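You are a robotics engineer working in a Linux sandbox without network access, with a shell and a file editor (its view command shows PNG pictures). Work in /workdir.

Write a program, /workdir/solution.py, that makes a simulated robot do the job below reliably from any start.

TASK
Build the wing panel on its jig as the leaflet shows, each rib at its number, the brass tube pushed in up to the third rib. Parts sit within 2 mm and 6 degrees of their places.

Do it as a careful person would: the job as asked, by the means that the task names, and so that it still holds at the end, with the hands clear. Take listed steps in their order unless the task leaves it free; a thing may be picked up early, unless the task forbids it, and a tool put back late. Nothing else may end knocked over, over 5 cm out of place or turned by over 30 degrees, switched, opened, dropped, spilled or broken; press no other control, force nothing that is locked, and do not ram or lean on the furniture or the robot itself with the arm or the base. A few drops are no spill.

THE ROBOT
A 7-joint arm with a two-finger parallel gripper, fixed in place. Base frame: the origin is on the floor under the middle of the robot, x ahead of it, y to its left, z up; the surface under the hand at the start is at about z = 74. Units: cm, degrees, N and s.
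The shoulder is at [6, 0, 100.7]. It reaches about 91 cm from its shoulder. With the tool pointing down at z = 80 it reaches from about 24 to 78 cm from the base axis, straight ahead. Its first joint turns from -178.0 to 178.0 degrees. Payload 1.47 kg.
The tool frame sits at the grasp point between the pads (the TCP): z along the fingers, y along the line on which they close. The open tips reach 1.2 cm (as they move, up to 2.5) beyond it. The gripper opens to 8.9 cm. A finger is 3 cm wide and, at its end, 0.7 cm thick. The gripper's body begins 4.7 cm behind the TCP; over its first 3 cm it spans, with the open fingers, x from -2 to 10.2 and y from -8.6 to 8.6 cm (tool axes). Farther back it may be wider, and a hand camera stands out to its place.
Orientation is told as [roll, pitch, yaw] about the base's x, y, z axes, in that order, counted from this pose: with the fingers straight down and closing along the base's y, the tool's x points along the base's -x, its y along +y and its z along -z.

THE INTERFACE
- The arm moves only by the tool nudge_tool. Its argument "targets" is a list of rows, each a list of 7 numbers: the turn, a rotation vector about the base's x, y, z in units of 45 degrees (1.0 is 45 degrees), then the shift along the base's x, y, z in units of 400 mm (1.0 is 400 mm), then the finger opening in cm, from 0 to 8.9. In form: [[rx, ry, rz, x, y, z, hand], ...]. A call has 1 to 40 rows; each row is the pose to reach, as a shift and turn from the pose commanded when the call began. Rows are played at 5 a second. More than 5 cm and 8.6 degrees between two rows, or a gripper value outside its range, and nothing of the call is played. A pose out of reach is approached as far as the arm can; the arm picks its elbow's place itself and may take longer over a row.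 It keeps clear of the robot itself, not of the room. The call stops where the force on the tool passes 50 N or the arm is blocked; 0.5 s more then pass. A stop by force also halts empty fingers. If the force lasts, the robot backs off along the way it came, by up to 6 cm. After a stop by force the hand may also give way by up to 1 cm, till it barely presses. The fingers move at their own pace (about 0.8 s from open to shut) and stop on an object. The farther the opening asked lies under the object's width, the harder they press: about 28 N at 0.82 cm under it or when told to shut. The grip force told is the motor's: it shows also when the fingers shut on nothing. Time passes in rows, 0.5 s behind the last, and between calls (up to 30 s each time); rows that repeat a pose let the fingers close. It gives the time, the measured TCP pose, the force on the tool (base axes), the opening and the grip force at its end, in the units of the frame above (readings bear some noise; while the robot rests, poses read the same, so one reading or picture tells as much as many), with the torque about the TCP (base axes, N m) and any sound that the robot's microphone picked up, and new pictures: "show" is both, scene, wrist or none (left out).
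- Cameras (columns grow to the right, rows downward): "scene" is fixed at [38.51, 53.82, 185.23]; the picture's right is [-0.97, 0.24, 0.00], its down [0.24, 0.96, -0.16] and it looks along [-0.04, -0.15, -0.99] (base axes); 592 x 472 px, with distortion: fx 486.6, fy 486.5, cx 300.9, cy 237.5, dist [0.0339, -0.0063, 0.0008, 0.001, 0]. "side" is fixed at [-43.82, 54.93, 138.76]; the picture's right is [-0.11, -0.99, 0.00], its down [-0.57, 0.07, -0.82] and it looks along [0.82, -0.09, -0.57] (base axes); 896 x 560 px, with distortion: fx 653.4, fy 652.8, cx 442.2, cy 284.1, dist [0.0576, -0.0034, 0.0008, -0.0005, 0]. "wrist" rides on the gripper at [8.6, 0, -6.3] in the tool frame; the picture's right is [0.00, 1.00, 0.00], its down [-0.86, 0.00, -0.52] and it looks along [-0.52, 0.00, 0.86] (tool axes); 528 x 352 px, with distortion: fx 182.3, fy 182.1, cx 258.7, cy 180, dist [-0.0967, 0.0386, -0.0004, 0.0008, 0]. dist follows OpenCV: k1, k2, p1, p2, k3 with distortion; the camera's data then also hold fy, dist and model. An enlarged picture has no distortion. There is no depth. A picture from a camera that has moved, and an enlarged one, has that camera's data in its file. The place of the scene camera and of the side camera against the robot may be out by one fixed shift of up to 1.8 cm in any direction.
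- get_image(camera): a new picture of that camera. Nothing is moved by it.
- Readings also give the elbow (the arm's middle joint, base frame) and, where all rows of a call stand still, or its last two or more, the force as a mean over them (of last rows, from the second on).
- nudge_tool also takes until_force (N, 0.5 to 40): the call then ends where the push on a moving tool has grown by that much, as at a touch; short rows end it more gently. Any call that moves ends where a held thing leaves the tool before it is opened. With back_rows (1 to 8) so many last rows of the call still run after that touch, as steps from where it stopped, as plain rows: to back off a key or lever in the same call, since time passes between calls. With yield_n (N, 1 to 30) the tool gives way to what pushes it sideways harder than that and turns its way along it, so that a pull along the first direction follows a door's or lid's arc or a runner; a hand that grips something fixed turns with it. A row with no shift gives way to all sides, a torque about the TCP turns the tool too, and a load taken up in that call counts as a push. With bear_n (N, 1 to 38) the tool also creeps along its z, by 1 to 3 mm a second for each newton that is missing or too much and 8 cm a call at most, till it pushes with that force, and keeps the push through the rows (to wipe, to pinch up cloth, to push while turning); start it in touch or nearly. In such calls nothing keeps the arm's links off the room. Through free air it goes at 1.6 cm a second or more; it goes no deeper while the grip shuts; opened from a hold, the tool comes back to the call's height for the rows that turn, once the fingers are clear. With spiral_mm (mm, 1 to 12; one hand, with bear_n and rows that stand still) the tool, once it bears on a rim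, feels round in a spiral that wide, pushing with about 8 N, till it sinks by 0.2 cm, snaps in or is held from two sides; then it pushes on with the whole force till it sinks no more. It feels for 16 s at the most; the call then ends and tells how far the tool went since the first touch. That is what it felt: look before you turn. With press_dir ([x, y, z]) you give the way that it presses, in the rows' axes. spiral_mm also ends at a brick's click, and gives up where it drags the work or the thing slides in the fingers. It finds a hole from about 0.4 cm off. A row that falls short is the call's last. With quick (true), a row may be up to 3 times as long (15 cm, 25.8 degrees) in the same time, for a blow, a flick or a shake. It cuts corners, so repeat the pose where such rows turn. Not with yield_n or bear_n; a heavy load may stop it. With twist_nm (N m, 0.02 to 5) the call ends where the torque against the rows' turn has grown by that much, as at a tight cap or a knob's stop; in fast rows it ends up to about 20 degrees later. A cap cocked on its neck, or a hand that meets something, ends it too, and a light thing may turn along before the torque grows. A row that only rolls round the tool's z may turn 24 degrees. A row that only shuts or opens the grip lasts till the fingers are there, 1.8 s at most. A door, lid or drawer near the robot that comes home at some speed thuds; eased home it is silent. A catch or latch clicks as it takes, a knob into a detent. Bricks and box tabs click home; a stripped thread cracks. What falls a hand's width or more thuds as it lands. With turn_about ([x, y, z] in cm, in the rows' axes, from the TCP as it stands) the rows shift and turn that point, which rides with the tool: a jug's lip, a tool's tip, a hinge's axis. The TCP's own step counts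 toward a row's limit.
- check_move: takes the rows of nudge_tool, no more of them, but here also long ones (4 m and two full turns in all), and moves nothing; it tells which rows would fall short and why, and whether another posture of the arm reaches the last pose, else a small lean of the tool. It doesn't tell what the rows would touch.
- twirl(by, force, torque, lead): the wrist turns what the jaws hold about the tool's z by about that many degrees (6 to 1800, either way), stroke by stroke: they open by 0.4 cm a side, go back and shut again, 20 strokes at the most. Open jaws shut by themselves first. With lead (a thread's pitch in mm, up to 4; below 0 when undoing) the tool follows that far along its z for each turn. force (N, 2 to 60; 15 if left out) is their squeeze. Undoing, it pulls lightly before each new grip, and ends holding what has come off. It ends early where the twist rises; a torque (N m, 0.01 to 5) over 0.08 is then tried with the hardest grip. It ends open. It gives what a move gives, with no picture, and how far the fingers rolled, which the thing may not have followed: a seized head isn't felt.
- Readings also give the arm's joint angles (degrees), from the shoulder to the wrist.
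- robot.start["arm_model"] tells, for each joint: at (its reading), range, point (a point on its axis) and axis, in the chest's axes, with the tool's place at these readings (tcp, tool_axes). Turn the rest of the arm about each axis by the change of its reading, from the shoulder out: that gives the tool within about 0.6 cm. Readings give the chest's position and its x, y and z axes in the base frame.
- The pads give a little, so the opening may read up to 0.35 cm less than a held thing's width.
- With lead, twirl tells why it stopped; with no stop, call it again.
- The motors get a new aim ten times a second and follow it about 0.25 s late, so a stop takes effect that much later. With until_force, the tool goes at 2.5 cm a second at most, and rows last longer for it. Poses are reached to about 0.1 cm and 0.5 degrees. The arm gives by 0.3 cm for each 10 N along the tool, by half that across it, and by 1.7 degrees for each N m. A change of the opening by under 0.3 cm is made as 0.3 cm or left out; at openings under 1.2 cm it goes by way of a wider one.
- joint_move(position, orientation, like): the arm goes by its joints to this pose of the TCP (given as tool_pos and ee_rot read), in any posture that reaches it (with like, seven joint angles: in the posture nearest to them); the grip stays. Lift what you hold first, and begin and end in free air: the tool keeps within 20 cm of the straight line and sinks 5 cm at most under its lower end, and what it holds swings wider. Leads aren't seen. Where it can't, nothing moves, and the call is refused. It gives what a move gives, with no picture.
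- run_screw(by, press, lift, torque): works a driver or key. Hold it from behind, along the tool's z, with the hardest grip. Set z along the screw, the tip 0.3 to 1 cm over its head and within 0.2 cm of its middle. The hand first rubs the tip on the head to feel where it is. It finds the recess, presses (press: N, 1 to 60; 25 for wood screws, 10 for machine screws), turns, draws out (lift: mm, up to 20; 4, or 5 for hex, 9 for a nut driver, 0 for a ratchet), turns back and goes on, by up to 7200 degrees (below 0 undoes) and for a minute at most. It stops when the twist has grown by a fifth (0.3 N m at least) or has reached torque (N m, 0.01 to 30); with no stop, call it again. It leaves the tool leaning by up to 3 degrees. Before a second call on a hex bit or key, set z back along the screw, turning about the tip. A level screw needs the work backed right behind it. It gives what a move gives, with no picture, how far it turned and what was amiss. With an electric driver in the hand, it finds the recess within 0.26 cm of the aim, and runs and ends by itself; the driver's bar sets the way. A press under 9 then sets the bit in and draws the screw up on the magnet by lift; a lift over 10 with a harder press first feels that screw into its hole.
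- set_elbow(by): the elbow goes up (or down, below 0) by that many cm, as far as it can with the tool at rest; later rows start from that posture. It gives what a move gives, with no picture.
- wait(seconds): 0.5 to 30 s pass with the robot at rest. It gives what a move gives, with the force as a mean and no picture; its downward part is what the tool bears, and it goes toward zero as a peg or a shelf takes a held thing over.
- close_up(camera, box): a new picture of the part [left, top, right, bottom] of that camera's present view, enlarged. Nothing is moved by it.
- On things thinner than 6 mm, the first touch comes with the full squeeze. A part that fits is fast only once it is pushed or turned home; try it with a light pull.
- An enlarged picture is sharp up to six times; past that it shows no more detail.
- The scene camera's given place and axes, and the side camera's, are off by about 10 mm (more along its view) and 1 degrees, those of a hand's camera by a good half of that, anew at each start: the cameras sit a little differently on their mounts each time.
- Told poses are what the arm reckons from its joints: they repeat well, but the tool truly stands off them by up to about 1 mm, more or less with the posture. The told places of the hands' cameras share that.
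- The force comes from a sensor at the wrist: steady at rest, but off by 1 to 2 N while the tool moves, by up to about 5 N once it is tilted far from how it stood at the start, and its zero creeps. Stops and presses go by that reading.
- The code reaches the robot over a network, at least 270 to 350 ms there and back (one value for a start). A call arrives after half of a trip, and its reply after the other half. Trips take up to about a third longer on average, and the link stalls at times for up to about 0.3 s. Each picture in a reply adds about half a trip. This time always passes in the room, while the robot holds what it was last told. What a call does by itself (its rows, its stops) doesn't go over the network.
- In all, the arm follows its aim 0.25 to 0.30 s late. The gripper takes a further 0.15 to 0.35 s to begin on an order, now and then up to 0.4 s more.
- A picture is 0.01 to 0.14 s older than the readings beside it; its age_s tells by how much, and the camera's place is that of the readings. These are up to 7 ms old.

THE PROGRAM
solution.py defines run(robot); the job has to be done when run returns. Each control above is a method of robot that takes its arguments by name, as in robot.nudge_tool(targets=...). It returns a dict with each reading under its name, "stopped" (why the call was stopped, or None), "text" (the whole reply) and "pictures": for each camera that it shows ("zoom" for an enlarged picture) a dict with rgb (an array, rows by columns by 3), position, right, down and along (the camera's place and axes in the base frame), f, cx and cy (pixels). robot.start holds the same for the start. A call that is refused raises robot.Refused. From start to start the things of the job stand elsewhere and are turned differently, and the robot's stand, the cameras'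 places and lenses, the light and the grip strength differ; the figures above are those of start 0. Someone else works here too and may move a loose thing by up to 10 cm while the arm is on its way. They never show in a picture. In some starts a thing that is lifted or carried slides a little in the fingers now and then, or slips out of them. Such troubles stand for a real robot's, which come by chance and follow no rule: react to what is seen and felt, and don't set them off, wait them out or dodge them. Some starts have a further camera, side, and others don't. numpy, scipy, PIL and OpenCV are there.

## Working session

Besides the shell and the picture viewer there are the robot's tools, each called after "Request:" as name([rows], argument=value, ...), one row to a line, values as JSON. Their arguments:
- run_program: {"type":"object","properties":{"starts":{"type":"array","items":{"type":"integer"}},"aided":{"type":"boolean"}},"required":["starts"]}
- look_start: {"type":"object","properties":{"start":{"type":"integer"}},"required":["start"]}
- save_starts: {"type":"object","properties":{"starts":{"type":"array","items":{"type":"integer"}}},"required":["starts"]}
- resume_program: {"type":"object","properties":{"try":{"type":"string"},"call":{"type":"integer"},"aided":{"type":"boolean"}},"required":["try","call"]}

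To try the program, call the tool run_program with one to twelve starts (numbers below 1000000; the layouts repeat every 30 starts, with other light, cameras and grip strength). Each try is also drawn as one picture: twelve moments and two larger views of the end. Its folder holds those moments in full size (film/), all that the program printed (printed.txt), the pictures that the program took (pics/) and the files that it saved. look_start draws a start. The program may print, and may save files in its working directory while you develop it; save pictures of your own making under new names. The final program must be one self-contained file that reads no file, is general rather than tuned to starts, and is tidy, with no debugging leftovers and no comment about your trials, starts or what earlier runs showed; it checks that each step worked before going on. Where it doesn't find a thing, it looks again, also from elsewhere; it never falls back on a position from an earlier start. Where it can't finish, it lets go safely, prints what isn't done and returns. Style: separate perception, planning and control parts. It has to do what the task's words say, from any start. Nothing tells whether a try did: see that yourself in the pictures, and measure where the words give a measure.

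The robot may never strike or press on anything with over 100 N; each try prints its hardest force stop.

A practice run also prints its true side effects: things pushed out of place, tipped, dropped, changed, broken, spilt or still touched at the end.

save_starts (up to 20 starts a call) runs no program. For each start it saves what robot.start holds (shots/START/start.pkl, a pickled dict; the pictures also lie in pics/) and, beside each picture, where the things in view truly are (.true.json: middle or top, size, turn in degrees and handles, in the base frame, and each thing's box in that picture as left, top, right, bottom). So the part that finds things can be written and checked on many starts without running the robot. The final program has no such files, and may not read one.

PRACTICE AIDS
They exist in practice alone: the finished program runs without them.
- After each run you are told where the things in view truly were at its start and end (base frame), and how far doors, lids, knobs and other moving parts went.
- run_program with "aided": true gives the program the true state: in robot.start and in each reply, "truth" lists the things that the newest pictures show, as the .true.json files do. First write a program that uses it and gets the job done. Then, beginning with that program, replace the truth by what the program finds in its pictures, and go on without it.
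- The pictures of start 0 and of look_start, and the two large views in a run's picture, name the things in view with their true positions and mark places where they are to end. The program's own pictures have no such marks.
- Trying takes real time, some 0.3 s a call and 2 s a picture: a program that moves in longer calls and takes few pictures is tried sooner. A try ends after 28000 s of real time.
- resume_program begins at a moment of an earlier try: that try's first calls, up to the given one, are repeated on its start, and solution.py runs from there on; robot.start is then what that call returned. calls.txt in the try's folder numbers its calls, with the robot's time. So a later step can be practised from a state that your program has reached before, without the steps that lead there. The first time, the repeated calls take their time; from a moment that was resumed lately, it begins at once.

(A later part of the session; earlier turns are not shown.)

```bash
cd /workdir; cat src/20_kit.py; cat dev/seg.sh
```

```text
# ======================================================================================
# The kit and the gripper
# ======================================================================================

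MAT_HEIGHT = 75.5        # the mat over the floor, as a first guess
TABLE_Z = -1.5
BENCH_END = 57.0
JIG_TOP = 1.6
SLOT_FLOOR = 2.6         # the ribs and the lower spar rest at this height
SPAR_LINE = 3.3
RIB_PITCH = 4.5
RIB_THICKNESS = 0.3
STAND_FLOOR = 0.6
STAND_TOP = 1.2
STAND_WIDTH = 1.36
STAND_LINE = 2.0         # where the ribs' spar notches lie in their stands
STANDS = [side * (25.5 + 5.2 * k) for side in (-1, 1) for k in range(4)]
RACK_TOP = 1.2
FINGER_WIDTH = 3.1
WIDE_OPEN = 8.9
CRADLE = (-32.0, -11.0, 1.4)
TUBE_HOLE = (-1.6, 1.1)
FRONT_NOTCH, MAIN_NOTCH, REAR_NOTCH, MOUNT_NOTCH = (-3.1, 1.5), (0.0, 1.82), (4.2, 1.0), (2.1, 1.22)


def station(index):
    return (index - 3.5) * RIB_PITCH


def rib_tail(index):
    return 12.5 - 0.75 * index


def fork(middle, slot, width, foot, floor, top, flare=0.15):
    """The outline of a block with a flared slot."""
    half = [(slot / 2, floor), (slot / 2, top - 0.25), (slot / 2 + flare, top), (width / 2, top), (width / 2, foot)]
    return [(middle + u, v) for u, v in half] + [(middle - u, v) for u, v in reversed(half)]


def rib_shape(index):
    """A rib; its origin is the middle of the lower spar notch's mouth."""
    tail = rib_tail(index)
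    aft = np.linspace(0, 1, 11)
    crest = np.vstack([[(-4.0, 1.69), (-3.3, 2.03), (-2.4, 2.21), (-1.4, 2.35)], np.c_[aft * tail, 2.4 - 2 * aft ** 1.72]])

    def top(y):
        return np.interp(y, *crest.T)

    notches = [(*FRONT_NOTCH, 0.54), (*MAIN_NOTCH, 0.64), (*REAR_NOTCH, 0.54)]
    if index in (3, 4):
        notches.append((*MOUNT_NOTCH, 2.04))
    back = [[tuple(corner)] for corner in crest if all(abs(corner[0] - y) > width / 2 + 0.11 for y, _, width in notches)]
    for y, floor, width in notches:
        walls = []
        for side in (-1, 1):
            wall, lip = y + side * width / 2, y + side * (width / 2 + 0.1)
            flared = side * y <= 0
            rim = [(lip, top(lip)), (wall, top(lip) - 0.17)] if flared else [(wall, top(wall))]
            walls += (rim + [(wall, floor)])[::-side]
        back.append(walls)
    belly = [(tail, 0), (0.42, 0), (0.32, 0.15), (0.32, 0.6), (-0.32, 0.6), (-0.32, 0.15), (-0.42, 0),
             (-3.9, 0), (-4.4, 0.25), (-4.6, 0.75), (-4.35, 1.35)]
    holes = [circle(*TUBE_HOLE, 0.35, 28)] if index < 2 else []
    outline = belly + [corner for piece in sorted(back) for corner in piece]
    return Shape([Prism("yzx", outline, -RIB_THICKNESS / 2, RIB_THICKNESS / 2, holes)], 0.15)


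def rod_shape(side):
    return Shape([Prism("yzx", oblong(-side / 2, side / 2, -side / 2, side / 2), -18, 18)], 0.15)


def mount_shape():
    """The mount; its origin is the middle of its bounding box, like the servo's."""
    window = [oblong(-1.18, 1.18, -0.63, 0.63)]
    return Shape([Prism("xyz", oblong(-2.6, 2.6, -1, 1), 0.25, 0.55, window),
                  Prism("xyz", oblong(-2.05, 2.05, -1, 1), -0.55, 0.25, window)], 0.1)


def servo_shape():
    """The servo, with its hub toward +x."""
    case = [block(-1.15, 1.15, -0.48, 0.48, -1.24, 0.88), block(-1.03, 1.03, -0.6, 0.6, -1.24, 0.88),
            block(-1.03, 1.03, -0.48, 0.48, -1.4, 1.0)]
    labels, flange = block(-0.91, 0.91, -0.605, 0.605, -1.21, -0.2), block(-1.6, 1.6, -0.55, 0.55, 0.03, 0.18)
    hub = [Prism("xyz", circle(0.5, 0, 0.51), 1.0, 1.26), Prism("xyz", circle(0.5, 0, 0.58), 1.26, 1.36)]
    return Shape([*case, labels, flange, *hub], 0.08)


def jig_shape():
    prisms = [block(-19.5, 19.5, -3.5, 16.5, 0, JIG_TOP)]
    for index in range(8):
        clip = fork(station(index), 0.34, 1.34, JIG_TOP, SLOT_FLOOR, 3.3)
        for y in (SPAR_LINE - 3.8, SPAR_LINE + rib_tail(index) - 1.4):
            prisms.append(Prism("xzy", clip, y - 0.5, y + 0.5))
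    for side in (-1, 1):
        prisms.append(Prism("yzx", fork(SPAR_LINE, 0.64, 1.44, JIG_TOP, SLOT_FLOOR, 3.3), side * 16.9, side * 17.9))
        prisms.append(Prism("xyz", oblong(side * 18.3 - 0.25, side * 18.3 + 0.25, 2.58, 4.02), JIG_TOP, 3.27))
    return Shape(prisms, 0.25)


def stands_shape():
    """The ribs' stands, the rods' rack and the tube's cradle."""
    prisms = [Prism("xzy", fork(x, 0.36, STAND_WIDTH, 0, STAND_FLOOR, STAND_TOP), y - 0.6, y + 0.6)
              for x in STANDS for y in (-1.0, 7.6)]
    prisms += [block(x - 0.6, x + 0.6, -16.4, -4.8, 0, RACK_TOP) for x in (-13, 13)]
    prisms += [Prism("yzx", fork(-11, 0.66, 1.44, 0, 1.1, 1.55), x - 0.4, x + 0.4) for x in (-36, -28)]
    return Shape(prisms, 0.3)


JIG = jig_shape()
STAND_SET = stands_shape()
BOARD = Shape([block(-45, 45, -17, 17, TABLE_Z, 0)], 0.5)
TABLE = Shape([block(-80, 80, -18.5, 50, TABLE_Z - 3, TABLE_Z)], 5.0)
LEAFLET = Shape([Prism("yzx", [(19, TABLE_Z), (32, 30), (45, 30), (45, TABLE_Z)], -25, 26)], 1.0)
RAG = Shape([block(36, 62, 19, 46, TABLE_Z, 8)], 1.0)
LAMP = Shape([Prism("xyz", [(-56.5, 4.3), (-48.5, 8.5), (-46.7, 17), (-62, 30), (-75, 20)], 19.5, 44)], 1.0)
SHELF = Shape([block(-15, 15, -70, 60, -20, 90)], 5.0)
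KEEP_OUT = [(LEAFLET, np.eye(4)), (RAG, np.eye(4)), (LAMP, np.eye(4)), (SHELF, shift(x=-82)), (SHELF, shift(x=82))]
FURNITURE = [(shape, np.eye(4)) for shape in (JIG, STAND_SET, BOARD, TABLE)] + KEEP_OUT


def ground_height(x, y):
    on_board = (np.abs(x) < 45) & (np.abs(y) < 17)
    on_jig = (np.abs(x) < 19.5) & (np.abs(y - 6.5) < 10)
    return np.where(on_jig, JIG_TOP, np.where(on_board, 0.0, TABLE_Z))


def finger_reach(opening):
    """How far the finger tips reach beyond the grasp point."""
    return float(np.interp(opening, (0, 1, 2, 3.5, 5, 7, 8.9), (2.5, 2.55, 2.57, 2.52, 2.35, 1.92, 1.2)))


def finger_shape():
    """One finger; its origin is the middle of the pad's front edge, and y points outward."""
    backing = [(0.7, 0), (1.35, -1.2), (1.35, -4.2), (0.7, -4.2)]
    knuckle = [(0.35, -3.9), (1.65, -3.9), (1.9, -4.7), (4.6, -5.8), (4.6, -7.4), (0.35, -7.4)]
    pad = block(-FINGER_WIDTH / 2, FINGER_WIDTH / 2, 0, 0.7, -5.3, 0)
    return Shape([pad, Prism("yzx", backing, -1.15, 1.15), Prism("yzx", knuckle, -1.7, 1.7)], 0.2)


FINGER = finger_shape()
PALM = Shape([block(-2, 2.6, -5, 5, -11, -4.7), block(-5, 5, -5, 5, -22, -9), block(2.6, 10.2, -2, 2, -12, -7.5)], 1.0)
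CAMERA_BODY = Shape([block(7, 10.2, -2.2, 2.2, -9, -4.7)], 1.0)
WRIST = Shape([block(-6, 6, -6, 6, -31, -22)], 2.0)


def finger_bodies(tool, opening):
    return [(FINGER, tool @ turn("z", angle) @ shift(0, opening / 2, finger_reach(opening))) for angle in (0, 180)]


def gripper_bodies(tool, opening):
    return finger_bodies(tool, opening) + [(PALM, tool), (CAMERA_BODY, tool), (WRIST, tool)]


RODS = ("spar", "stringer")
LONG = (*RODS, "tube")
SMALL = ("mount", "servo")
WOODEN = ("rib", "spar", "mount")


@dataclass(eq=False)
class Part:
    name: str
    kind: str
    shape: Shape
    seat: np.ndarray            # where it is to end
    pose: np.ndarray = None     # where it was last seen, if it isn't in the fingers
    trace: np.ndarray = None    # the pose at which to look first when it is missing
    done: bool = False
    visited: tuple = ()         # the poses from which it has been picked up


def surroundings(parts, without=None):
    """All that stands on the table, as far as it is known."""
    return FURNITURE + [(part.shape, part.pose) for part in parts if part is not without and part.pose is not None]


def make_parts():
    """The parts in the leaflet's order."""
    def on_ribs(x, spot, lift):
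        return shift(x, SPAR_LINE + spot[0], SLOT_FLOOR + spot[1] + lift)

    spar, stringer = rod_shape(0.6), rod_shape(0.5)
    tube = Shape([Prism("yzx", circle(0, 0, 0.3, 24), -6, 6)], 0.15)
    ribs = [Part(f"rib W{k + 1}", "rib", rib_shape(k), on_ribs(station(k), (0, 0), 0)) for k in range(8)]
    return [Part("lower spar", "spar", spar, on_ribs(0, (0, 0), 0.3)), *ribs,
            Part("servo mount", "mount", mount_shape(), on_ribs(0, MOUNT_NOTCH, -0.25)),
            Part("servo", "servo", servo_shape(), on_ribs(0, MOUNT_NOTCH, 0.28)),
            Part("rear stringer", "stringer", stringer, on_ribs(0, REAR_NOTCH, 0.25)),
            Part("front stringer", "stringer", stringer, on_ribs(0, FRONT_NOTCH, 0.25)),
            Part("upper spar", "spar", spar, on_ribs(0, MAIN_NOTCH, 0.3)),
            Part("joiner tube", "tube", tube, on_ribs(station(2) - RIB_THICKNESS / 2 - 6, TUBE_HOLE, 0))]


#!/bin/bash
# seg.sh RUN "from-regex" "to-regex"
grep -v WATCH /workdir/runs/$1/debug.txt | awk -v a="$2" -v b="$3" '$0~a{p=1} p&&$0~b{exit} p' | grep -v jig_offset | grep -v "inspected OK" | grep -v "would fall short" | awk '/==|TRUTH|PRINT|!!|MOVE|locate|search|TOUCH|FORCED|HOLE|SLOTTED|BUTT|Error|File/' | sed -E 's/ +/ /g; s/\[ /[/g; s/ \]/]/g; s/\. /. /g; s/ cpu [0-9]+//; s/\(1 is at the shoulder\)//; s/; another posture.*//; s/row ([0-9]+, )+/row /' | cut -c1-${W:-170}
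```

```bash
cd /workdir; cat src/35_find.py
```

```text
# ======================================================================================
# Perception: finding things
# ======================================================================================

def plane_grid(x0, x1, y0, y1, z, cell):
    x, y = np.meshgrid(np.arange(x0, x1, cell), np.arange(y0, y1, cell))
    return np.dstack([x, y, np.full_like(x, z)])


def is_green(colours):
    red, green, blue = np.moveaxis(colours, -1, 0)
    return (green - red > 0.1 * (green + red + 10)) & (green > 0.95 * blue)


def find_board(views):
    """The board's rough pose in the base frame, from the green of its mat."""
    grid = plane_grid(-70.0, 130.0, -130.0, 130.0, MAT_HEIGHT, 1.0)
    evidence = sum(view.within(grid) * (2.0 * is_green(view.colours(view.project(grid))) - 1) for view in views)
    patch = plane_grid(-55.0, 56.0, -55.0, 56.0, 0.0, 1.0)
    best_score, best = -np.inf, None
    for yaw in range(-180, 180, 3):
        x, y, _ = np.moveaxis(carry(turn("z", -yaw), patch), -1, 0)
        mat = (np.abs(x) < 45) & (np.abs(y) < 17) & ~((np.abs(x) < 19.5) & (y > -3.5))
        template = np.where(mat, 1.0, -0.7 * ((np.abs(x) < 49) & (np.abs(y) < 21)))
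        scores = cv2.filter2D(evidence.astype(np.float32), -1, template.astype(np.float32), borderType=cv2.BORDER_CONSTANT)
        scores[grid @ turn("z", yaw)[:3, 1] < 20] = -np.inf      # the noses point to the robot's side
        cell = np.unravel_index(scores.argmax(), scores.shape)
        if scores[cell] > best_score:
            best_score, best = scores[cell], shift(*grid[cell]) @ turn("z", yaw)
    return best


def find_jig(view, guess):
    """Fits the jig to one picture, from a guess that may be some centimetres off."""
    plate = Shape(JIG.prisms[:1], 0.5)
    fits = [fit_shape([view], plate, guess @ shift(x, y), (1.2, 1.2, 1.0, 1, 1, 2))
            for x, y in ((0, 0), (2.5, 0), (-2.5, 0), (0, 2.5), (0, -2.5))]
    fits = [fit_shape([view], JIG, fit.pose, (0.2, 0.2, 0.2, 0.5, 0.5, 0.5)) for fit in fits]
    return max(fits, key=lambda fit: fit.match)


def calibrate(sightings, mount, level):
    """The camera's true pose on the tool and the board's correction, from pairs of a view and
    the jig's pose in it. `level` is the correction of the board's height, found by touch."""
    scans = [EdgeScan([view], JIG, jig, (), np.zeros(6)) for view, jig in sightings]
    marks = [scan.marks(np.zeros(scan.count), 0.7) for scan in scans]

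    def unpack(values):
        return mount @ motion(values[:6]), motion(np.r_[values[6:8], level, 0, 0, values[8]])

    def misfit(values):
        camera, board = unpack(values)
        return np.concatenate([weights * (scan.offsets(view.camera @ inverse(view.tool @ camera) @ board) - found)
                               for (view, _), scan, (found, weights) in zip(sightings, scans, marks)])

    rough = least_squares(misfit, np.zeros(9))
    return unpack(least_squares(misfit, rough.x, loss="cauchy", f_scale=0.7).x)


def name_ribs(sightings, ribs):
    """Tells by their outlines which rib stands where. `sightings` maps a stand to its views."""
    found = {}
    for x, views in sightings.items():
        fits = [fit_shape(views, rib.shape, shift(x, STAND_LINE, STAND_FLOOR), resting_play(rib), FURNITURE)
                for rib in ribs]
        fit, rib = max(zip(fits, ribs), key=lambda pair: pair[0].match)
        if fit.match > max(0.55, found[rib].match if rib in found else 0):
            found[rib] = fit
    return {rib: fit.pose for rib, fit in found.items()}


def scan_rack(view):
    """The rods on the rack, as pairs of kind and rough pose."""
    grid = plane_grid(-10.0, 10.0, -16.4, -4.6, RACK_TOP + 0.4, 0.05)
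    colours = np.median(view.colours(view.project(grid)), axis=1)
    labels, count = ndimage.label(ndimage.binary_opening(~is_green(colours), np.ones(7)))
    rods = []
    for label in range(1, count + 1):
        red, _, blue = np.median(colours[labels == label], axis=0)
        kind, side = ("spar", 0.6) if red > 1.3 * blue and red > 90 else ("stringer", 0.5)
        rods.append((kind, shift(0, grid[labels == label, 0, 1].mean(), RACK_TOP + side / 2)))
    return rods


def ground_points(view):
    """Where the line of sight through every second pixel of an enlarged picture meets the ground."""
    u, v = np.meshgrid(np.arange(0, view.size[0], 2), np.arange(0, view.size[1], 2))
    rays = np.dstack([(np.dstack([u, v]) - view.centre) / view.focal, np.ones(u.shape)]) @ view.camera[:3, :3].T
    eye = view.camera[:3, 3]
    hits = [eye + rays * (level - eye[2]) / np.minimum(rays[..., 2:], -0.05) for level in (TABLE_Z, 0.0, JIG_TOP)]
    points, levels = hits[0], np.full(u.shape, TABLE_Z)
    for hit, level in zip(hits[1:], (0.0, JIG_TOP)):
        there = ground_height(hit[..., 0], hit[..., 1]) == level
        points[there], levels[there] = hit[there], level
    return points, levels


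def likeness(view, kind, bodies):
    """For every second pixel: 1 where it may show a part of that kind, below 0 where it
    shows something else, and 0 where a known body is in the way."""
    points, levels = ground_points(view)
    free = view.sees(points.reshape(-1, 3), bodies).reshape(levels.shape)
    off_board = (np.abs(points[..., :2]) - BOARD.most[:2]).max(axis=2)
    free &= (np.abs(off_board - 0.4) > 0.8) & (points[..., 0] < BENCH_END) & (points[..., 1] > TABLE.least[1])
    scale = view.focal[0] / 2 / np.median(np.linalg.norm(points - view.camera[:3, 3], axis=2))      # cells in a cm
    free = ndimage.binary_erosion(free, iterations=1 + int(0.1 * scale), border_value=1)
    colours = cv2.GaussianBlur(view.image, (0, 0), 0.8)[::2, ::2]
    red, green, blue = np.moveaxis(colours, -1, 0)
    foreign = (levels == 0) & ~is_green(colours)
    warmth = np.log((red + 12) / (blue + 12))
    for level in (TABLE_Z, JIG_TOP):
        here = free & (levels == level)
        if here.any():
            change = np.log((colours + 12) / (np.median(colours[here], axis=0) + 12))
            tinted, dark = np.ptp(change, axis=2) > 0.2, change.mean(axis=2) < -0.5
            foreign |= here & (tinted | dark & (level == TABLE_Z or kind == "stringer"))
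    if kind == "servo":
        values = np.where(warmth < -0.3, 1.0, 0.2)
    elif kind == "stringer":
        values = np.where((warmth < 0.25) & (colours.max(axis=2) < 130), 1.0, -0.3)
    else:
        values = np.where(warmth > 0.15, 1.0, -0.3)
    values = np.where(foreign, values, np.where((levels == TABLE_Z) & (kind in WOODEN), -0.05, -1.0)) * free
    broad = cv2.morphologyEx(np.uint8(values > 0), cv2.MORPH_OPEN, np.ones((int(4 * scale),) * 2, np.uint8))
    return cv2.GaussianBlur(np.where(broad, -0.3, values), (0, 0), 0.6)


class Silhouettes:
    """Finds rough poses at which a part covers what looks like it in all views."""

    def __init__(self, views, part, bodies):
        self.views, self.part = views, part
        self.maps = [likeness(view, part.kind, bodies) for view in views]
        self.dice = np.random.default_rng(0)
        shape = part.shape
        self.size, self.middle = shape.most - shape.least, (shape.most + shape.least) / 2
        strewn = shape.least + self.size * self.dice.random((400, 3))
        self.inner = strewn[shape.contains(strewn)][:70] - self.middle

    def votes(self, points):
        """Each view's word on each point."""
        sunk = points[..., 2] < ground_height(points[..., 0], points[..., 1]) - 0.15
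        for view, values in zip(self.views, self.maps):
            cells = np.rint(view.project(points) / 2).astype(int)
            inside = ((cells >= 0) & (cells < values.shape[::-1])).all(axis=-1)
            cells[~inside] = 0
            yield np.where(sunk, -1.0, values[cells[..., 1], cells[..., 0]] * inside)

    def agreement(self, frame):
        return np.mean(list(self.votes(carry(frame, self.inner + self.middle))))

    def _scores(self, places, axes):
        points = places[:, None] + self.inner @ axes.transpose(0, 2, 1)
        faces = self.size.min() / self.size
        areas = [np.abs(np.einsum("nij,ni->nj", axes, unit(view.camera[:3, 3] - places))) @ faces for view in self.views]
        cover = np.mean([area * votes.mean(axis=1) for area, votes in zip(areas, self.votes(points))], axis=0)
        return cover - 0.01 * places[:, 2]

    def _seeds(self, cells, count):
        """Poses that lay the part's long side through two of the cells, or through one."""
        first, second = cells[self.dice.integers(len(cells), size=(2, count))]
        apart = np.linalg.norm(second - first, axis=1, keepdims=True)
        paired = (apart > 0.15 * self.size.max()) & (apart < self.size.max())
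        along = unit(np.where(paired, second - first, self.dice.normal(size=(count, 3)) * (1, 1, 0.3)))
        across = unit(np.cross(along, self.dice.normal(size=(count, 3))))
        axes = np.roll(np.stack([along, across, np.cross(along, across)], axis=2), self.size.argmax(), axis=2)
        return np.where(paired, (first + second) / 2, first) + along * self.dice.normal(size=(count, 1)) * self.size.max() / 8, axes

    def poses(self, avoided=()):
        """Unlike poses, the best first, away from the avoided places."""
        cells = np.vstack([plane_grid(-BENCH_END, BENCH_END, -18.5, 24.0, z, 0.3).reshape(-1, 3) for z in np.arange(-1.3, 7, 0.4)])
        cells = cells[self.views[0].within(cells) | self.views[-1].within(cells)]
        values = np.mean(list(self.votes(cells)), axis=0)
        for place in avoided:
            values[np.linalg.norm(cells[:, :2] - place[:2], axis=1) < 3] = 0
        if values.max(initial=0) < 0.25:
            return []
        places, axes = self._seeds(cells[values > 0.65 * values.max()], 6000)
        chosen = np.argsort(-self._scores(places, axes))[:80]
        places, axes = places[chosen], axes[chosen]
        shifts = 0.3 + self.size / 25
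        turns = np.minimum(30, 40 / np.sqrt((self.size ** 2).sum() - self.size ** 2))
        for scale in np.geomspace(1.5, 0.12, 14):
            steps = self.dice.normal(size=(len(places), 30, 6)) * np.r_[shifts, turns] * scale
            steps[:, 0] = 0
            places = (places[:, None] + steps[..., :3] @ axes.transpose(0, 2, 1)).reshape(-1, 3)
            axes = np.repeat(axes, 30, axis=0) @ Rotation.from_rotvec(steps[..., 3:].reshape(-1, 3), degrees=True).as_matrix()
            scores = self._scores(places, axes)
            chosen = scores.reshape(-1, 30).argmax(axis=1) + np.arange(0, len(places), 30)
            places, axes, scores = places[chosen], axes[chosen], scores[chosen]
        found = []
        for k in np.argsort(-scores):
            frame = nearest_twin(self.part, pose(places[k], axes[k]) @ shift(*-self.middle))
            if scores[k] > 0.08 and all(np.abs(carry(frame - other, self.part.shape.corners)).max() > 0.7 for other in found):
                found.append(frame)
        return found


def slope_maps(view, border):
    """For eight directions, how near every second pixel lies to a colour step across that direction."""
    smooth = cv2.GaussianBlur(view.image, (0, 0), 1.0)
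    across, down = (cv2.Sobel(smooth, cv2.CV_32F, *order, scale=1 / 8) for order in ((1, 0), (0, 1)))
    whole = (across ** 2 + down ** 2).mean(axis=2)
    maps = []
    for angle in np.arange(8) * np.pi / 8:
        power = ((np.cos(angle) * across + np.sin(angle) * down) ** 2).mean(axis=2)
        edge = (power / (whole + EdgeScan.FAINT ** 2)) ** 3
        maps.append(np.pad(cv2.GaussianBlur(edge.astype(np.float32), (0, 0), 2.5)[::2, ::2], border))
    return np.array(maps)


def slide_outline(view, maps, shape, guess, reach):
    """Slides a small shape's edges over the picture, by up to `reach` cells of its slope maps.
    Returns the best score, and where the shape's origin then is."""
    eye = carry(inverse(guess), view.camera[:3, 3])
    chosen = np.flatnonzero(np.any(shape.outline(eye), axis=0))
    chosen = chosen[::1 + len(chosen) // 160]
    points = shape.points[chosen]
    chosen = chosen[~shape.hides(points + 0.03 * unit(eye - points), eye)]
    pixels = view.project(carry(guess, shape.points[chosen]))
    along = view.project(carry(guess, shape.points[chosen] + shape.strides[chosen])) - pixels
    sector = np.rint(np.arctan2(-along[:, 0], along[:, 1]) * 8 / np.pi).astype(int) % 8
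    u, v = np.rint(np.clip(pixels, 0, view.size - 2) / 2).astype(int).T + reach
    down, across = np.mgrid[-reach:reach:2, -reach:reach:2].reshape(2, -1)
    cells = np.ravel_multi_index((sector, v, u), maps.shape) + (down * maps.shape[2] + across)[:, None]
    scores = maps.ravel()[cells].mean(axis=1)
    best = scores.argmax()
    depth = carry(inverse(view.camera), guess[:3, 3])[2]
    return scores[best], guess[:3, 3] + view.camera[:3, :2] @ (across[best], down[best]) * 2 * depth / view.focal[0]


def best_turning(views, shape, place, turnings, bodies, reach=50):
    """The best fit of a small shape that lies near the place, turned about as one of the turnings."""
    maps = [slope_maps(view, reach) for view in views]
    ranked = []
    for axes in turnings:
        resting = ground_height(*place[:2]) - carry(axes, shape.points)[:, 2].min()
        guess = shift(*place[:2], resting if place[2] < resting + 1.6 else place[2]) @ axes
        scores, points = zip(*(slide_outline(view, slopes, shape, guess, reach) for view, slopes in zip(views, maps)))
        ranked.append((sum(scores), shift(*crossing(views, points, np.square(scores) + 1e-6)) @ axes))
    ranked.sort(key=lambda pair: -pair[0])
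    spread = np.array((0.2, 0.2, 0.2, 7, 7, 7))
    fits = [fit_apart(views, shape, guess, spread, bodies) for _, guess in ranked[:10]]
    best = max(fits, key=lambda fit: (fit.match - 0.3) * np.sqrt(fit.count))
    return fit_apart(views, shape, best.pose, spread / 2, bodies)


def turnings(part, leaning):
    """The ways in which a small part can lie: on one of its sides, or else leaning."""
    leans = [turn("x", angle) for angle in (-36, -18, 18, 36)] + [turn("y", angle) for angle in (-72, -54, -36, -18, 18, 36, 54, 72)]
    yaws = np.arange(0, 360 if part.kind == "servo" else 180, 10)
    return [turn("z", yaw) @ lean @ turn("x", roll)
            for yaw in yaws for lean in (leans if leaning else [np.eye(4)]) for roll in (0, 90, -90, 180)]


def resting_play(part):
    """How far a part may be from where it is kept or was laid down."""
    plays = {"rib": (0.08, 0.6, 0.05, 0.3, 0.3, 0.3), "tube": (0.6, 0.1, 0.04, 0, 0.2, 0.5)}
    return plays.get(part.kind, (0.4, 0.15, 0.04, 0, 0.1, 0.7) if part.kind in RODS else (0.3, 0.3, 0.1, 1, 1, 5))


def locate(views, part, guess, bodies):
    """A part's pose in close views of where it is thought to be, or None."""
    silhouettes = Silhouettes(views, part, bodies)

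    def worth(fit):
        return fit.match + 0.4 * silhouettes.agreement(fit.pose)

    def fits():
        near = fit_part(views, part, guess, resting_play(part), bodies)
        if part.kind in SMALL:          # these look much the same upside down, so all turnings are tried
            place = [*silhouettes.poses(), guess][0][:3, 3]
            for leaning in (False, True):
                yield max(near, best_turning(views, part.shape, place, turnings(part, leaning), bodies), key=worth)
            return
        yield near
        spread = np.r_[0.3, 0.3, 0.3, np.minimum(10, 20 / lever_arms(part.shape))]
        spread[3] *= part.kind == "rib"
        if tries := [fit_shape(views, part.shape, frame, spread, bodies, chains=12) for frame in silhouettes.poses()[:14]]:
            yield fit_part(views, part, max(tries, key=worth).pose, spread / 2, bodies)

    best = Fit(guess)
    for fit in fits():
        best = max(best, fit, key=worth)
        if best.match > 0.55 and worth(best) > 0.8:
            break
    return grounded(part, nearest_twin(part, best.pose)) if best.match > 0.4 and worth(best) > 0.6 else None


def grounded(part, frame):
    """The pose raised out of the furniture, if it dips into it a little."""
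    frames = [shift(z=height) @ frame for height in np.arange(0, 0.4, 0.05)]
    return next((frame for frame in frames if clearance([(part.shape, frame)], FURNITURE, 0.1) > -0.06), frames[0])


class Eye:
    """Takes the hand camera's pictures and places them in the board's frame."""

    def __init__(self, robot, arm):
        self.robot, self.arm = robot, arm
        self.lens = View(robot.start["pictures"]["wrist"])
        self.told_mount = inverse(arm.home) @ self.lens.told
        self.mount = self.told_mount

    def place(self, view):
        view.tool = inverse(self.arm.board) @ view.told @ inverse(self.told_mount)
        view.camera = view.tool @ self.mount
        view.screens = finger_bodies(inverse(self.mount), self.arm.width + 0.2) + [(PALM, inverse(self.mount))]
        return view

    def wide(self):
        return self.place(View(self.robot.get_image(camera="wrist")["pictures"]["wrist"]))

    def close(self, points, margin=0.8):
        """An enlarged picture of the points."""
        self.lens.camera = self.arm.tool @ self.mount
        points = np.atleast_2d(points)
        points = np.vstack([points + margin * side * axis for axis in np.eye(3) for side in (-1, 1)])
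        pixels = self.lens.project(points[self.lens.within(points, 0)])
        if not len(pixels):
            return self.wide()
        middle = (pixels.min(axis=0) + pixels.max(axis=0)) / 2
        half = self.lens.size / 2 * np.clip((np.ptp(pixels, axis=0) / self.lens.size).max(), 1 / 6, 1)
        middle = np.clip(middle, half, self.lens.size - half)
        box = [int(round(value)) for value in (*(middle - half), *(middle + half))]
        return self.place(View(self.robot.close_up(camera="wrist", box=box)["pictures"]["zoom"]))
```

```bash
cd /workdir; cat dev/w7.py; for s in 16 17 18 19 20 21; do echo == $s; python3 dev/w7.py 027_start$s | cut -c1-200; done
```

```text
import sys; sys.path.insert(0,'/workdir/dev')
from lib import *
import pickle
P=make_parts()
for run in sys.argv[1:]:
    print(run); L=open(f'/workdir/runs/{run}/debug.txt').read().split('\n'); last=None
    for tag,n in (l.split() for l in open(f'/workdir/runs/{run}/cps.txt')):
        d=pickle.load(open(f'/workdir/runs/{run}/cp_{tag}.pkl','rb'))
        xs=['  .  ' if p[0] is None or np.linalg.norm(p[0][:3,3]-q.seat[:3,3])>1 else f'{p[0][0,3]-q.seat[0,3]:+.2f}' for p,q in zip(d['parts'][11:],P[11:])]
        mv=[l.split('MOVE ')[1].split(' to ')[0].split(' from ')[0] for l in L if l.startswith(f'[{int(n)+1}] MOVE')]
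        if xs[0]!='  .  ' and (xs!=last or mv): print('  ',n,*xs,*mv)
        last=xs
== 16
027_start16
   476 +0.32   .     .     .   rear stringer trim
   506 -0.06   .     .     .  
   533 +0.01   .     .     .   front stringer seat
   567 +0.01 +0.31   .     .   front stringer trim
   596 +0.01 -0.12   .     .  
   637 -0.01 -0.06   .     .   upper spar seat
   671 -0.01 -0.06 -0.33   .   upper spar trim
   702 -0.01 -0.06 +0.05   .  
   741 -0.01 -0.13 +0.08   .   front stringer trim
   770 -0.01 -0.08 +0.08   .  
   797 -0.02 -0.09 +0.11   .   joiner tube thread
   890 +0.05 +0.02 +0.38   .   rib W2 straighten
   934 +0.02 -0.01 +0.38   .   upper spar trim
   966 +0.02 -0.01 -0.14   .  
   993 +0.01 -0.03 -0.14   .   upper spar trim
   1024 +0.01 -0.03 -0.05   .  
   1051 +0.01 -0.03 -0.00   .  
   1098 +0.04 +0.04 +0.01 +0.06
== 17
027_start17
   448 +0.21   .     .     .   rear stringer trim
   478 -0.03   .     .     .  
   505 -0.06   .     .     .   front stringer seat
   540 -0.06 +0.16   .     .   front stringer trim
   544 -0.06   .     .     .  
   577 -0.09 -0.01   .     .   front stringer seat
   609 -0.09 +0.22   .     .  
   636 -0.08 +0.22   .     .  
   668 -0.08 -0.09   .     .  
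   695 -0.08 -0.01   .     .   upper spar seat
   729 -0.08 -0.01 -0.09   .   joiner tube thread
   814 -0.09 +0.03 +0.02   .  
   873 -0.09 +0.03 +0.02 +0.00
== 18
027_start18
   445 -0.12   .     .     .   rear stringer trim
   475 -0.02   .     .     .  
   502 +0.06   .     .     .   front stringer seat
   536 +0.06 +0.19   .     .   front stringer trim
   567 +0.06 -0.14   .     .  
   594 +0.07 -0.14   .     .  
   625 +0.07 +0.07   .     .  
   664 +0.05 +0.18   .     .   front stringer trim
   691 +0.05 -0.15   .     .  
   718 +0.07 -0.15   .     .  
   750 +0.07 -0.02   .     .  
   777 +0.07 +0.00   .     .   upper spar seat
   810 +0.07 +0.00 -0.02   .   joiner tube thread
   913 +0.08 +0.07 +0.09   .   rib W2 straighten
   959 +0.05 +0.05 +0.11   .  
   1018 +0.05 +0.10 +0.05 -0.03
== 19
027_start19
   435 +0.03   .     .     .   front stringer seat
   469 +0.03 +0.11   .     .   upper spar seat
   503 +0.03 +0.11 +0.03   .   joiner tube thread
   586 +0.02 +0.19 +0.11   .   front stringer trim
   617 +0.02 +0.02 +0.11   .  
   644 +0.02 -0.01 +0.04   .  
   691 +0.01 -0.03 +0.03 +0.04
== 20
027_start20
   533 +0.06   .     .     .   front stringer seat
   567 +0.06 +0.11   .     .   upper spar seat
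   601 +0.06 +0.11 +0.03   .   joiner tube lay
   659 +0.06 +0.11 +0.03   .   joiner tube thread
   725 -0.00 +0.08 +0.03   .   joiner tube thread
   772 -0.02 +0.08 +0.02   .  
   843 -0.02 +0.08 +0.02   .   joiner tube thread
   917 -0.02 +0.08 -0.01   .  
   964 -0.02 +0.08 -0.02 -0.01
== 21
027_start21
   691 -0.16   .     .     .   rear stringer trim
   722 +0.02   .     .     .  
   749 +0.07   .     .     .   front stringer seat
   783 +0.07 +0.09   .     .   upper spar seat
   817 +0.07 +0.09 -0.17   .   upper spar trim
   853 +0.07 +0.09 +0.01   .  
   880 +0.07 +0.11 +0.09   .   joiner tube thread
   953 +0.08 +0.08 +0.07   .  
   1000 +0.08 +0.10 +0.08 +0.01
```

```bash
cd /workdir; cat src/10_geometry.py src/30_track.py
```

```text
# ======================================================================================
# Geometry
# ======================================================================================

def pose(place=(0, 0, 0), axes=np.eye(3)):
    result = np.eye(4)
    result[:3, :3], result[:3, 3] = axes, place
    return result


def shift(x=0.0, y=0.0, z=0.0):
    return pose((x, y, z))


def turn(axis, angle):
    return pose(axes=Rotation.from_euler(axis, angle, degrees=True).as_matrix())


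def motion(step):
    """The pose for three shifts and a rotation vector."""
    return pose(step[:3], Rotation.from_rotvec(step[3:], degrees=True).as_matrix())


def step_of(change):
    return np.r_[change[:3, 3], Rotation.from_matrix(change[:3, :3]).as_rotvec(degrees=True)]


def inverse(frame):
    return pose(-frame[:3, 3] @ frame[:3, :3], frame[:3, :3].T)


def carry(frame, points):
    return np.asarray(points, float) @ frame[:3, :3].T + frame[:3, 3]


def gap(first, second):
    """Distance and angle between two poses."""
    step = step_of(inverse(first) @ second)
    return np.linalg.norm(step[:3]), np.linalg.norm(step[3:])


def blend(first, second, share):
    return first @ motion(share * step_of(inverse(first) @ second))


def unit(vectors):
    vectors = np.asarray(vectors, float)
    return vectors / (np.linalg.norm(vectors, axis=-1, keepdims=True) + 1e-12)


def wrap(angle):
    return (angle + 180.0) % 360.0 - 180.0


def bearing(vector):
    return np.degrees(np.arctan2(vector[1], vector[0]))


def circle(u, v, radius, corners=16):
    angles = (np.arange(corners) + 0.5) * 2 * np.pi / corners
    return np.c_[u + radius * np.cos(angles), v + radius * np.sin(angles)]


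def oblong(u0, u1, v0, v1, bevel=0.0):
    if not bevel:
        return [(u0, v0), (u1, v0), (u1, v1), (u0, v1)]
    return [(u0 + bevel, v0), (u1 - bevel, v0), (u1, v0 + bevel), (u1, v1 - bevel),
            (u1 - bevel, v1), (u0 + bevel, v1), (u0, v1 - bevel), (u0, v0 + bevel)]


class Prism:
    """An outline with holes, drawn out along one axis. `order` names the outline's two
    axes and then that one."""

    def __init__(self, order, outline, low, high, holes=()):
        self.order = ["xyz".index(name) for name in order]
        self.low, self.high = min(low, high), max(low, high)
        self.rings = [self._wound(outline, 1)] + [self._wound(hole, -1) for hole in holes]
        self.starts = np.vstack(self.rings)
        self.sides = np.vstack([np.roll(ring, -1, axis=0) - ring for ring in self.rings])
        self.least = self._lift(self.starts.min(axis=0), self.low)
        self.most = self._lift(self.starts.max(axis=0), self.high)

    @staticmethod
    def _wound(ring, sense):
        ring = np.array(ring, float)
        area = cv2.contourArea(ring.astype(np.float32), oriented=True)
        return ring if area * sense > 0 else ring[::-1]

    def _lift(self, flat, height):
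        point = np.zeros(3)
        point[self.order] = flat[0], flat[1], height
        return point

    def _holds(self, flat):
        offset = flat[:, None] - self.starts
        spans = (offset[..., 1] < 0) != (offset[..., 1] < self.sides[:, 1])
        side = offset[..., 0] * self.sides[:, 1] - offset[..., 1] * self.sides[:, 0]
        return (spans & ((side < 0) == (self.sides[:, 1] > 0))).sum(axis=1) % 2 == 1

    def contains(self, points):
        height = points[:, self.order[2]]
        return (height > self.low) & (height < self.high) & self._holds(points[:, self.order[:2]])

    def edges(self):
        """Yields each edge's two ends and the normals of the two faces that meet in it."""
        for ring in self.rings:
            sides = unit(np.roll(ring, -1, axis=0) - ring)
            normals = [self._lift((side[1], -side[0]), 0) for side in sides]
            for k, corner in enumerate(ring):
                for height, sign in ((self.low, -1), (self.high, 1)):
                    yield (self._lift(corner, height), self._lift(ring[(k + 1) % len(ring)], height),
                           normals[k], self._lift((0, 0), sign))
                yield self._lift(corner, self.low), self._lift(corner, self.high), normals[k - 1], normals[k]

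    def hides(self, points, eye):
        """Which of the points this prism hides from the eye."""
        rays = eye - points
        rays[np.abs(rays) < 1e-9] = 1e-9
        bounds = np.stack([(self.least - points) / rays, (self.most - points) / rays])
        enter = np.maximum(bounds.min(axis=0).max(axis=1), 0)
        leave = np.minimum(bounds.max(axis=0).min(axis=1), 1)
        hidden = enter < leave
        if hidden.any():
            first = (points + enter[:, None] * rays)[hidden][:, self.order[:2]]
            path = ((leave - enter)[:, None] * rays)[hidden][:, None, self.order[:2]]
            offset = self.starts - first[:, None]
            cross = path[..., 0] * self.sides[:, 1] - path[..., 1] * self.sides[:, 0] + 1e-12
            on_path = (offset[..., 0] * self.sides[:, 1] - offset[..., 1] * self.sides[:, 0]) / cross
            on_side = (offset[..., 0] * path[..., 1] - offset[..., 1] * path[..., 0]) / cross
            cuts = (np.abs(on_path - 0.5) < 0.5) & (np.abs(on_side - 0.5) < 0.5)
            hidden[hidden] = cuts.any(axis=1) | self._holds(first + path[:, 0] / 2)
        return hidden

    def distance(self, points, limit):
        """The least distance of the points, below zero if one lies inside; at most `limit`."""
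        points = points[((points > self.least - limit) & (points < self.most + limit)).all(axis=1)]
        if not len(points):
            return limit
        flat, height = points[:, self.order[:2]], points[:, self.order[2]]
        offset = flat[:, None] - self.starts
        along = np.clip((offset * self.sides).sum(axis=2) / (self.sides ** 2).sum(axis=1), 0, 1)
        across = np.linalg.norm(offset - along[..., None] * self.sides, axis=2).min(axis=1)
        across[self._holds(flat)] *= -1
        beyond = np.maximum(self.low - height, height - self.high)
        outside = np.hypot(np.maximum(across, 0), np.maximum(beyond, 0))
        return min(limit, (outside + np.minimum(np.maximum(across, beyond), 0)).min())


def block(x0, x1, y0, y1, z0, z1):
    return Prism("xyz", oblong(x0, x1, y0, y1), z0, z1)


class Shape:
    """A body made of prisms, with points strewn along its edges."""

    def __init__(self, prisms, spacing=0.2):
        self.prisms = list(prisms)
        rows = []
        for prism in self.prisms:
            for start, end, left, right in prism.edges():
                length = np.linalg.norm(end - start)
                count = max(1, round(length / spacing))
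                places = start + np.outer((np.arange(count) + 0.5) / count, end - start)
                rest = np.r_[(end - start) / count, left, right]
                rows.append(np.c_[places, np.tile(rest, (count, 1))])
        self.points, self.strides, self.left, self.right = np.split(np.vstack(rows), 4, axis=1)
        self.least = np.min([prism.least for prism in self.prisms], axis=0)
        self.most = np.max([prism.most for prism in self.prisms], axis=0)
        self.corners = np.array(list(itertools.product(*zip(self.least, self.most))))
        beside, across = (self.contains(self.points + 0.003 * side * (self.left - self.right)) for side in (1, -1))
        self.seam = (beside | across) & ~self.contains(self.points + 0.003 * (self.left + self.right))

    def contains(self, points):
        return np.any([prism.contains(points) for prism in self.prisms], axis=0)

    def detail(self, kept):
        """The same body, with only those edge points left to be looked for."""
        result = copy.copy(self)
        result.seam = self.seam | ~kept
        return result

    def outline(self, eye):
        """Which edge points lie on a contour, and which on a sharp crease that faces the eye."""
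        rays = eye - self.points
        left, right = (rays * self.left).sum(axis=1) > 0, (rays * self.right).sum(axis=1) > 0
        sharp = (self.left * self.right).sum(axis=1) < 0.8
        return (left != right) & ~self.seam, left & right & sharp & ~self.seam

    def hides(self, points, eye):
        hidden = np.zeros(len(points), bool)
        for prism in self.prisms:
            hidden |= prism.hides(points, eye)
        return hidden

    def distance(self, points, limit):
        points = points[((points > self.least - limit) & (points < self.most + limit)).all(axis=1)]
        return min(prism.distance(points, limit) for prism in self.prisms) if len(points) else limit


def lever_arms(shape):
    """How far a shape reaches from each of its three axes."""
    squares = (shape.corners ** 2).max(axis=0)
    return np.sqrt(squares.sum() - squares)


def clearance(bodies, others, limit=1.0):
    """The least gap between two lists of (shape, pose); at most `limit`."""
    for (shape, frame), (other, other_frame) in itertools.product(bodies, others):
        relative = inverse(other_frame) @ frame
        corners = carry(relative, shape.corners)
        reach = max(limit, 0.01)
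        if (corners.min(axis=0) < other.most + reach).all() and (corners.max(axis=0) > other.least - reach).all():
            limit = min(limit, other.distance(carry(relative, shape.points), reach),
                        shape.distance(carry(inverse(relative), other.points), reach))
    return limit


# ======================================================================================
# Perception: pictures and outline fitting
# ======================================================================================

class View:
    """A picture, its lens, and its camera's pose in some frame."""

    def __init__(self, picture):
        self.image = np.asarray(picture["rgb"], np.float32)
        self.focal = np.array([picture["f"], picture.get("fy", picture["f"])])
        self.centre = np.array([picture["cx"], picture["cy"]]) - 0.5      # counted from the first pixel's middle
        self.distortion = picture.get("dist")
        self.size = np.array(self.image.shape[1::-1])
        axes = Rotation.from_matrix(np.c_[picture["right"], picture["down"], picture["along"]]).as_matrix()
        self.told = pose(picture["position"], axes)     # in the base frame, as the robot tells it
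        self.camera = self.told
        self.tool = None                                # the tool's pose, for the hand's camera
        self.screens = []                               # the gripper's bodies, seen from the camera

    def pixels(self, local):
        """Pixels of points given in the camera's frame."""
        flat = local[..., :2] / np.maximum(local[..., 2:], 0.1)
        if self.distortion is not None:
            k1, k2, p1, p2, k3 = self.distortion
            x, y = np.moveaxis(np.clip(flat, -4, 4), -1, 0)
            r2 = x * x + y * y
            gain = 1 + r2 * (k1 + r2 * (k2 + r2 * k3))
            flat = np.stack([x * gain + 2 * p1 * x * y + p2 * (r2 + 2 * x * x),
                             y * gain + p1 * (r2 + 2 * y * y) + 2 * p2 * x * y], axis=-1)
        return flat * self.focal + self.centre

    def project(self, points):
        return self.pixels(carry(inverse(self.camera), points))

    def within(self, points, border=3):
        local = carry(inverse(self.camera), points)
        pixels = self.pixels(local)
        return (local[..., 2] > 1) & ((pixels > border) & (pixels < self.size - 1 - border)).all(axis=-1)

    def sees(self, points, bodies=()):
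        """Which points are in the picture and hidden neither by the gripper nor by the bodies."""
        seen = self.within(points)
        eye = self.camera[:3, 3]
        lifted = points + 0.03 * unit(eye - points)
        for shape, frame in [*bodies, *((shape, self.camera @ frame) for shape, frame in self.screens)]:
            back = inverse(frame)
            seen[seen] = ~shape.hides(carry(back, lifted[seen]), carry(back, eye))
        return seen

    def colours(self, pixels):
        grid = np.asarray(pixels, np.float32)
        return cv2.remap(self.image, grid[..., 0], grid[..., 1], cv2.INTER_LINEAR, borderMode=cv2.BORDER_REPLICATE)


class EdgeScan:
    """Colour steps found across a shape's visible edges, in one or more views. A small motion
    has seven numbers here: three shifts, three turns, and the pixels by which the contour seems
    grown, as it does against a darker or brighter ground."""
    STEP = 0.5          # pixels between samples
    FAINT = 2.5         # colour change per pixel that counts as half an edge

    def __init__(self, views, shape, frame, bodies, spread):
        self.views = views
        picked = [self._pick(view, shape, frame, bodies) for view in views]
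        self.chosen, along, outward = zip(*picked)
        self.points = [shape.points[chosen] for chosen in self.chosen]
        self.pixels, along = self._project(frame), np.vstack(along)
        self.normals, self.count = along[:, ::-1] * (1, -1), len(along)
        slopes = [self.offsets(frame @ motion(step)) * 100 for step in np.eye(6) / 100]
        self.slopes = np.c_[np.transpose(slopes), np.sign((np.vstack(outward) * self.normals).sum(axis=1))]
        if self.count:
            wanted = 2.5 * np.percentile(np.linalg.norm(self.slopes[:, :6] * spread, axis=1), 97) + 4
            self._scan(along, int(min(wanted, 90) / self.STEP))

    @staticmethod
    def _pick(view, shape, frame, bodies):
        """Visible edge points about three pixels apart, the edges' directions in the picture,
        and for points on the contour the way out of it."""
        contour, crease = shape.outline(carry(inverse(frame), view.camera[:3, 3]))
        chosen = np.flatnonzero(contour | crease)
        chosen = chosen[view.within(carry(frame, shape.points[chosen]))]
        points, pixels = shape.points[chosen], view.project(carry(frame, shape.points[chosen]))
        along = view.project(carry(frame, points + shape.strides[chosen] / 10)) - pixels
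        outward = view.project(carry(frame, points + (shape.left + shape.right)[chosen] / 100)) - pixels
        keep = np.diff(np.floor(np.cumsum(np.minimum(np.linalg.norm(along, axis=1) * 10 / 3, 1))), prepend=0) > 0
        keep[keep] = view.sees(carry(frame, points[keep]), [*bodies, (shape, frame)])
        return chosen[keep], unit(along[keep]), (outward * contour[chosen, None])[keep]

    def _project(self, frame):
        return np.vstack([view.project(carry(frame, points)) for view, points in zip(self.views, self.points)])

    def _scan(self, along, half):
        self.across = np.arange(-half, half + 1) * self.STEP
        line = self.pixels[:, None] + self.across[:, None] * self.normals[:, None]
        cuts = np.cumsum([len(points) for points in self.points])[:-1]
        colours = np.mean([np.vstack([view.colours(part) for view, part in zip(self.views, np.split(line + k * along[:, None], cuts))
                                      if len(part)]) for k in (-2, -1, 0, 1, 2)], axis=0)
        change = ndimage.gaussian_filter1d(colours, 0.8 / self.STEP, axis=1, order=1, mode="nearest") / self.STEP
        self.contrast = np.sqrt((change ** 2).mean(axis=2))
        around = ndimage.maximum_filter1d(self.contrast, 7, axis=1)
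        self.peaks = (self.contrast / (around + 1e-6)) ** 4 * around ** 2 / (around ** 2 + self.FAINT ** 2)
        self.peaks[:, [0, -1]] = 0

    def offsets(self, frame):
        """How far the edge points move, across the edges, when the shape takes that pose."""
        return ((self._project(frame) - self.pixels) * self.normals).sum(axis=1)

    def emphasis(self, spread):
        """Weights that give a say to the few edges which alone show some way of moving."""
        rows = self.slopes * spread
        leverage = (rows @ np.linalg.inv(rows.T @ rows + 9 * np.eye(7)) * rows).sum(axis=1)
        weights = 1 + np.minimum(leverage * self.count / 7, 8)
        return weights / weights.sum()

    def support(self, offsets, blurs):
        """For rows of offsets, how near each edge point comes to a colour step."""
        levels = np.rint(np.log2(np.clip(blurs, 0.5, 16))).astype(int)
        peaks = np.zeros_like(self.peaks)
        for level in np.unique(levels):
            peaks[levels == level] = 2 ** (max(level, 0) / 2) * ndimage.gaussian_filter1d(
                self.peaks[levels == level], 2.0 ** level / self.STEP, axis=1, mode="constant")
        peaks[:, [0, -1]] = 0
        columns = np.clip((offsets - self.across[0]) / self.STEP + 0.5, 0, len(self.across) - 1).astype(np.int32)
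        return peaks[np.arange(self.count), columns]

    def marks(self, expected, width):
        """The colour step next to each expected offset, and a weight for it."""
        span = np.arange(-7, 8) + np.rint((expected[:, None] - self.across[0]) / self.STEP).astype(int)
        rows, span = np.arange(self.count)[:, None], np.clip(span, 1, len(self.across) - 2)
        before, at, after = (self.contrast[rows, span + k] for k in (-1, 0, 1))
        places = self.across[span] + self.STEP * np.clip((after - before) / (2 * (2 * at - before - after) + 1e-6), -0.5, 0.5)
        weights = self.peaks[rows, span] * (at >= np.maximum(before, after))
        best = (weights * np.exp(-0.5 * ((places - expected[:, None]) / width) ** 2)).argmax(axis=1)
        return places[rows[:, 0], best], weights[rows[:, 0], best]


@dataclass
class Fit:
    pose: np.ndarray
    match: float = 0.0          # the share of the visible edges that the pictures bear out
    count: int = 0              # the number of visible edge points


def search_motions(scan, spread, weights, chains):
    """Motions of about the given spread, in units of it, that lay the edges on colour steps."""
    dice = np.random.default_rng(0)
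    rows = (scan.slopes * spread).astype(np.float32)
    stiffness = (rows.T * weights) @ rows
    best = np.zeros((chains, 7))
    sweeps = np.geomspace(max(1.0, np.sqrt(np.trace(stiffness))), 0.3, 7)
    for stage, sweep in enumerate(sweeps):
        jump = np.linalg.cholesky(np.linalg.inv(np.eye(7) / 1.5 + stiffness / sweep ** 2)).T
        trials = best[:, None] + dice.normal(size=(chains, 250, 7)) @ jump * (spread > 0)
        trials[:, 0] = best
        support = scan.support(trials.astype(np.float32) @ rows.T, 0.25 * np.linalg.norm(rows @ jump.T, axis=1))
        scores = support @ weights - 0.003 * (trials ** 2).sum(axis=2)
        best = trials[np.arange(chains), scores.argmax(axis=1)]
    return best


def polish_motion(scan, spread, weights, start, before):
    """The nearest best motion, in units of the spread, and its match."""
    rows, step = scan.slopes * spread, start
    for width in (1.2, 0.9, 0.7, 0.7):
        marks, strength = scan.marks(rows @ step, width)
        trust = weights * scan.count * strength / (1 + ((rows @ step - marks) / (0.7 * width)) ** 2) ** 2
        step = np.linalg.solve((rows.T * trust) @ rows + 3 * np.eye(7), (rows.T * trust) @ marks - 3 * before)
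    return step, weights @ (strength * np.exp(-0.5 * ((rows @ step - marks) / 0.9) ** 2))


def fit_shape(views, shape, guess, spread, bodies=(), chains=8):
    """Fits a shape's edges to the views. `spread` is how far off the guess may be: three
    shifts and three turns in the shape's own axes, zero for what is known."""
    spread, fit = np.r_[spread, 0.5], Fit(guess)
    for share, tries in ((1.0, chains), (0.25, 2), (0.0, 0)) if views else ():
        scan = EdgeScan(views, shape, fit.pose, bodies, share * spread[:6])
        if scan.count < 3:
            return Fit(guess)
        weights = scan.emphasis(spread)
        before = np.divide(np.r_[step_of(inverse(guess) @ fit.pose), 0], spread, out=np.zeros(7), where=spread > 0)
        starts = [np.zeros(7), *(share * search_motions(scan, share * spread, weights, tries) if tries else ())]
        step, match = max((polish_motion(scan, spread, weights, start, before) for start in starts),
                          key=lambda pair: pair[1] - 0.003 * ((before + pair[0]) ** 2).sum())
        fit = Fit(fit.pose @ motion((step * spread)[:6]), match, scan.count)
    return fit


def fit_widening(views, shape, guess, spread, bodies):
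    """Fits near the guess, and farther from it if that leaves many edges unexplained."""
    near = fit_shape(views, shape, guess, spread, bodies)
    far = fit_shape(views, shape, guess, 3 * np.array(spread), bodies, chains=30) if near.match < 0.7 else near
    return far if far.match > near.match + 0.04 else near


def fit_ends(views, shape, frame, bodies):
    """Slides a rod along itself until its end faces lie where the views show them."""
    ends = shape.detail(np.abs(shape.points[:, 0]) > shape.most[0] - 0.01)
    fit = fit_shape(views, ends, frame, (0.5, 0.02, 0.02, 0, 0, 0), bodies, chains=30)
    return Fit(frame @ shift(x=(inverse(frame) @ fit.pose)[0, 3]), fit.match, fit.count)


def fit_part(views, part, guess, spread, bodies):
    """Fits a part near the guess. A rod counts as found only if its ends are."""
    if part.kind not in LONG:
        return fit_widening(views, part.shape, guess, spread, bodies)
    fit = fit_widening(views, part.shape, guess, np.r_[0, spread[1:]], bodies)
    ends = fit_ends(views, part.shape, fit.pose, bodies)
    return Fit(ends.pose, min(fit.match, ends.match + 0.15), fit.count) if ends.count else fit


def hole_offset(view, rib, tube, frame):
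    """Where a rib's hole lies against the tip of the tube, which is held at that pose just before it;
    None if the view doesn't show both."""
    spread = (0, 0.12, 0.12, 0, 0, 0)
    tip = fit_shape([view], tube.shape.detail(tube.shape.points[:, 0] > tube.shape.most[0] - 0.4), frame, spread)
    rim = rib.shape.detail(np.linalg.norm(rib.shape.points[:, 1:] - TUBE_HOLE, axis=1) < 0.4)
    hole = fit_shape([view], rim, rib.seat, spread, [(tube.shape, tip.pose)])
    if min(tip.match, hole.match) < 0.3:
        return None
    return carry(hole.pose, (0, *TUBE_HOLE)) - carry(tip.pose, (tube.shape.most[0], 0, 0))


def crossing(views, points, shares):
    """The point that agrees best with one line of sight from each view."""
    rays = [unit(point - view.camera[:3, 3]) for point, view in zip(points, views)]
    weights = [share * (np.eye(3) - 0.95 * np.outer(ray, ray)) for share, ray in zip(shares, rays)]
    return np.linalg.solve(sum(weights), sum(weight @ point for weight, point in zip(weights, points)))


def fit_apart(views, shape, guess, spread, bodies=()):
    """Fits a small shape to each view by itself, as the views' places disagree a little."""
    fits = [fit_shape([view], shape, guess, spread, bodies) for view in views]
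    shares = np.array([fit.match * fit.count for fit in fits]) + 1e-6
    axes = Rotation.from_matrix([fit.pose[:3, :3] for fit in fits]).mean(shares).as_matrix()
    count = sum(fit.count for fit in fits)
    return Fit(pose(crossing(views, [fit.pose[:3, 3] for fit in fits], shares), axes), shares.sum() / max(count, 1), count)
```

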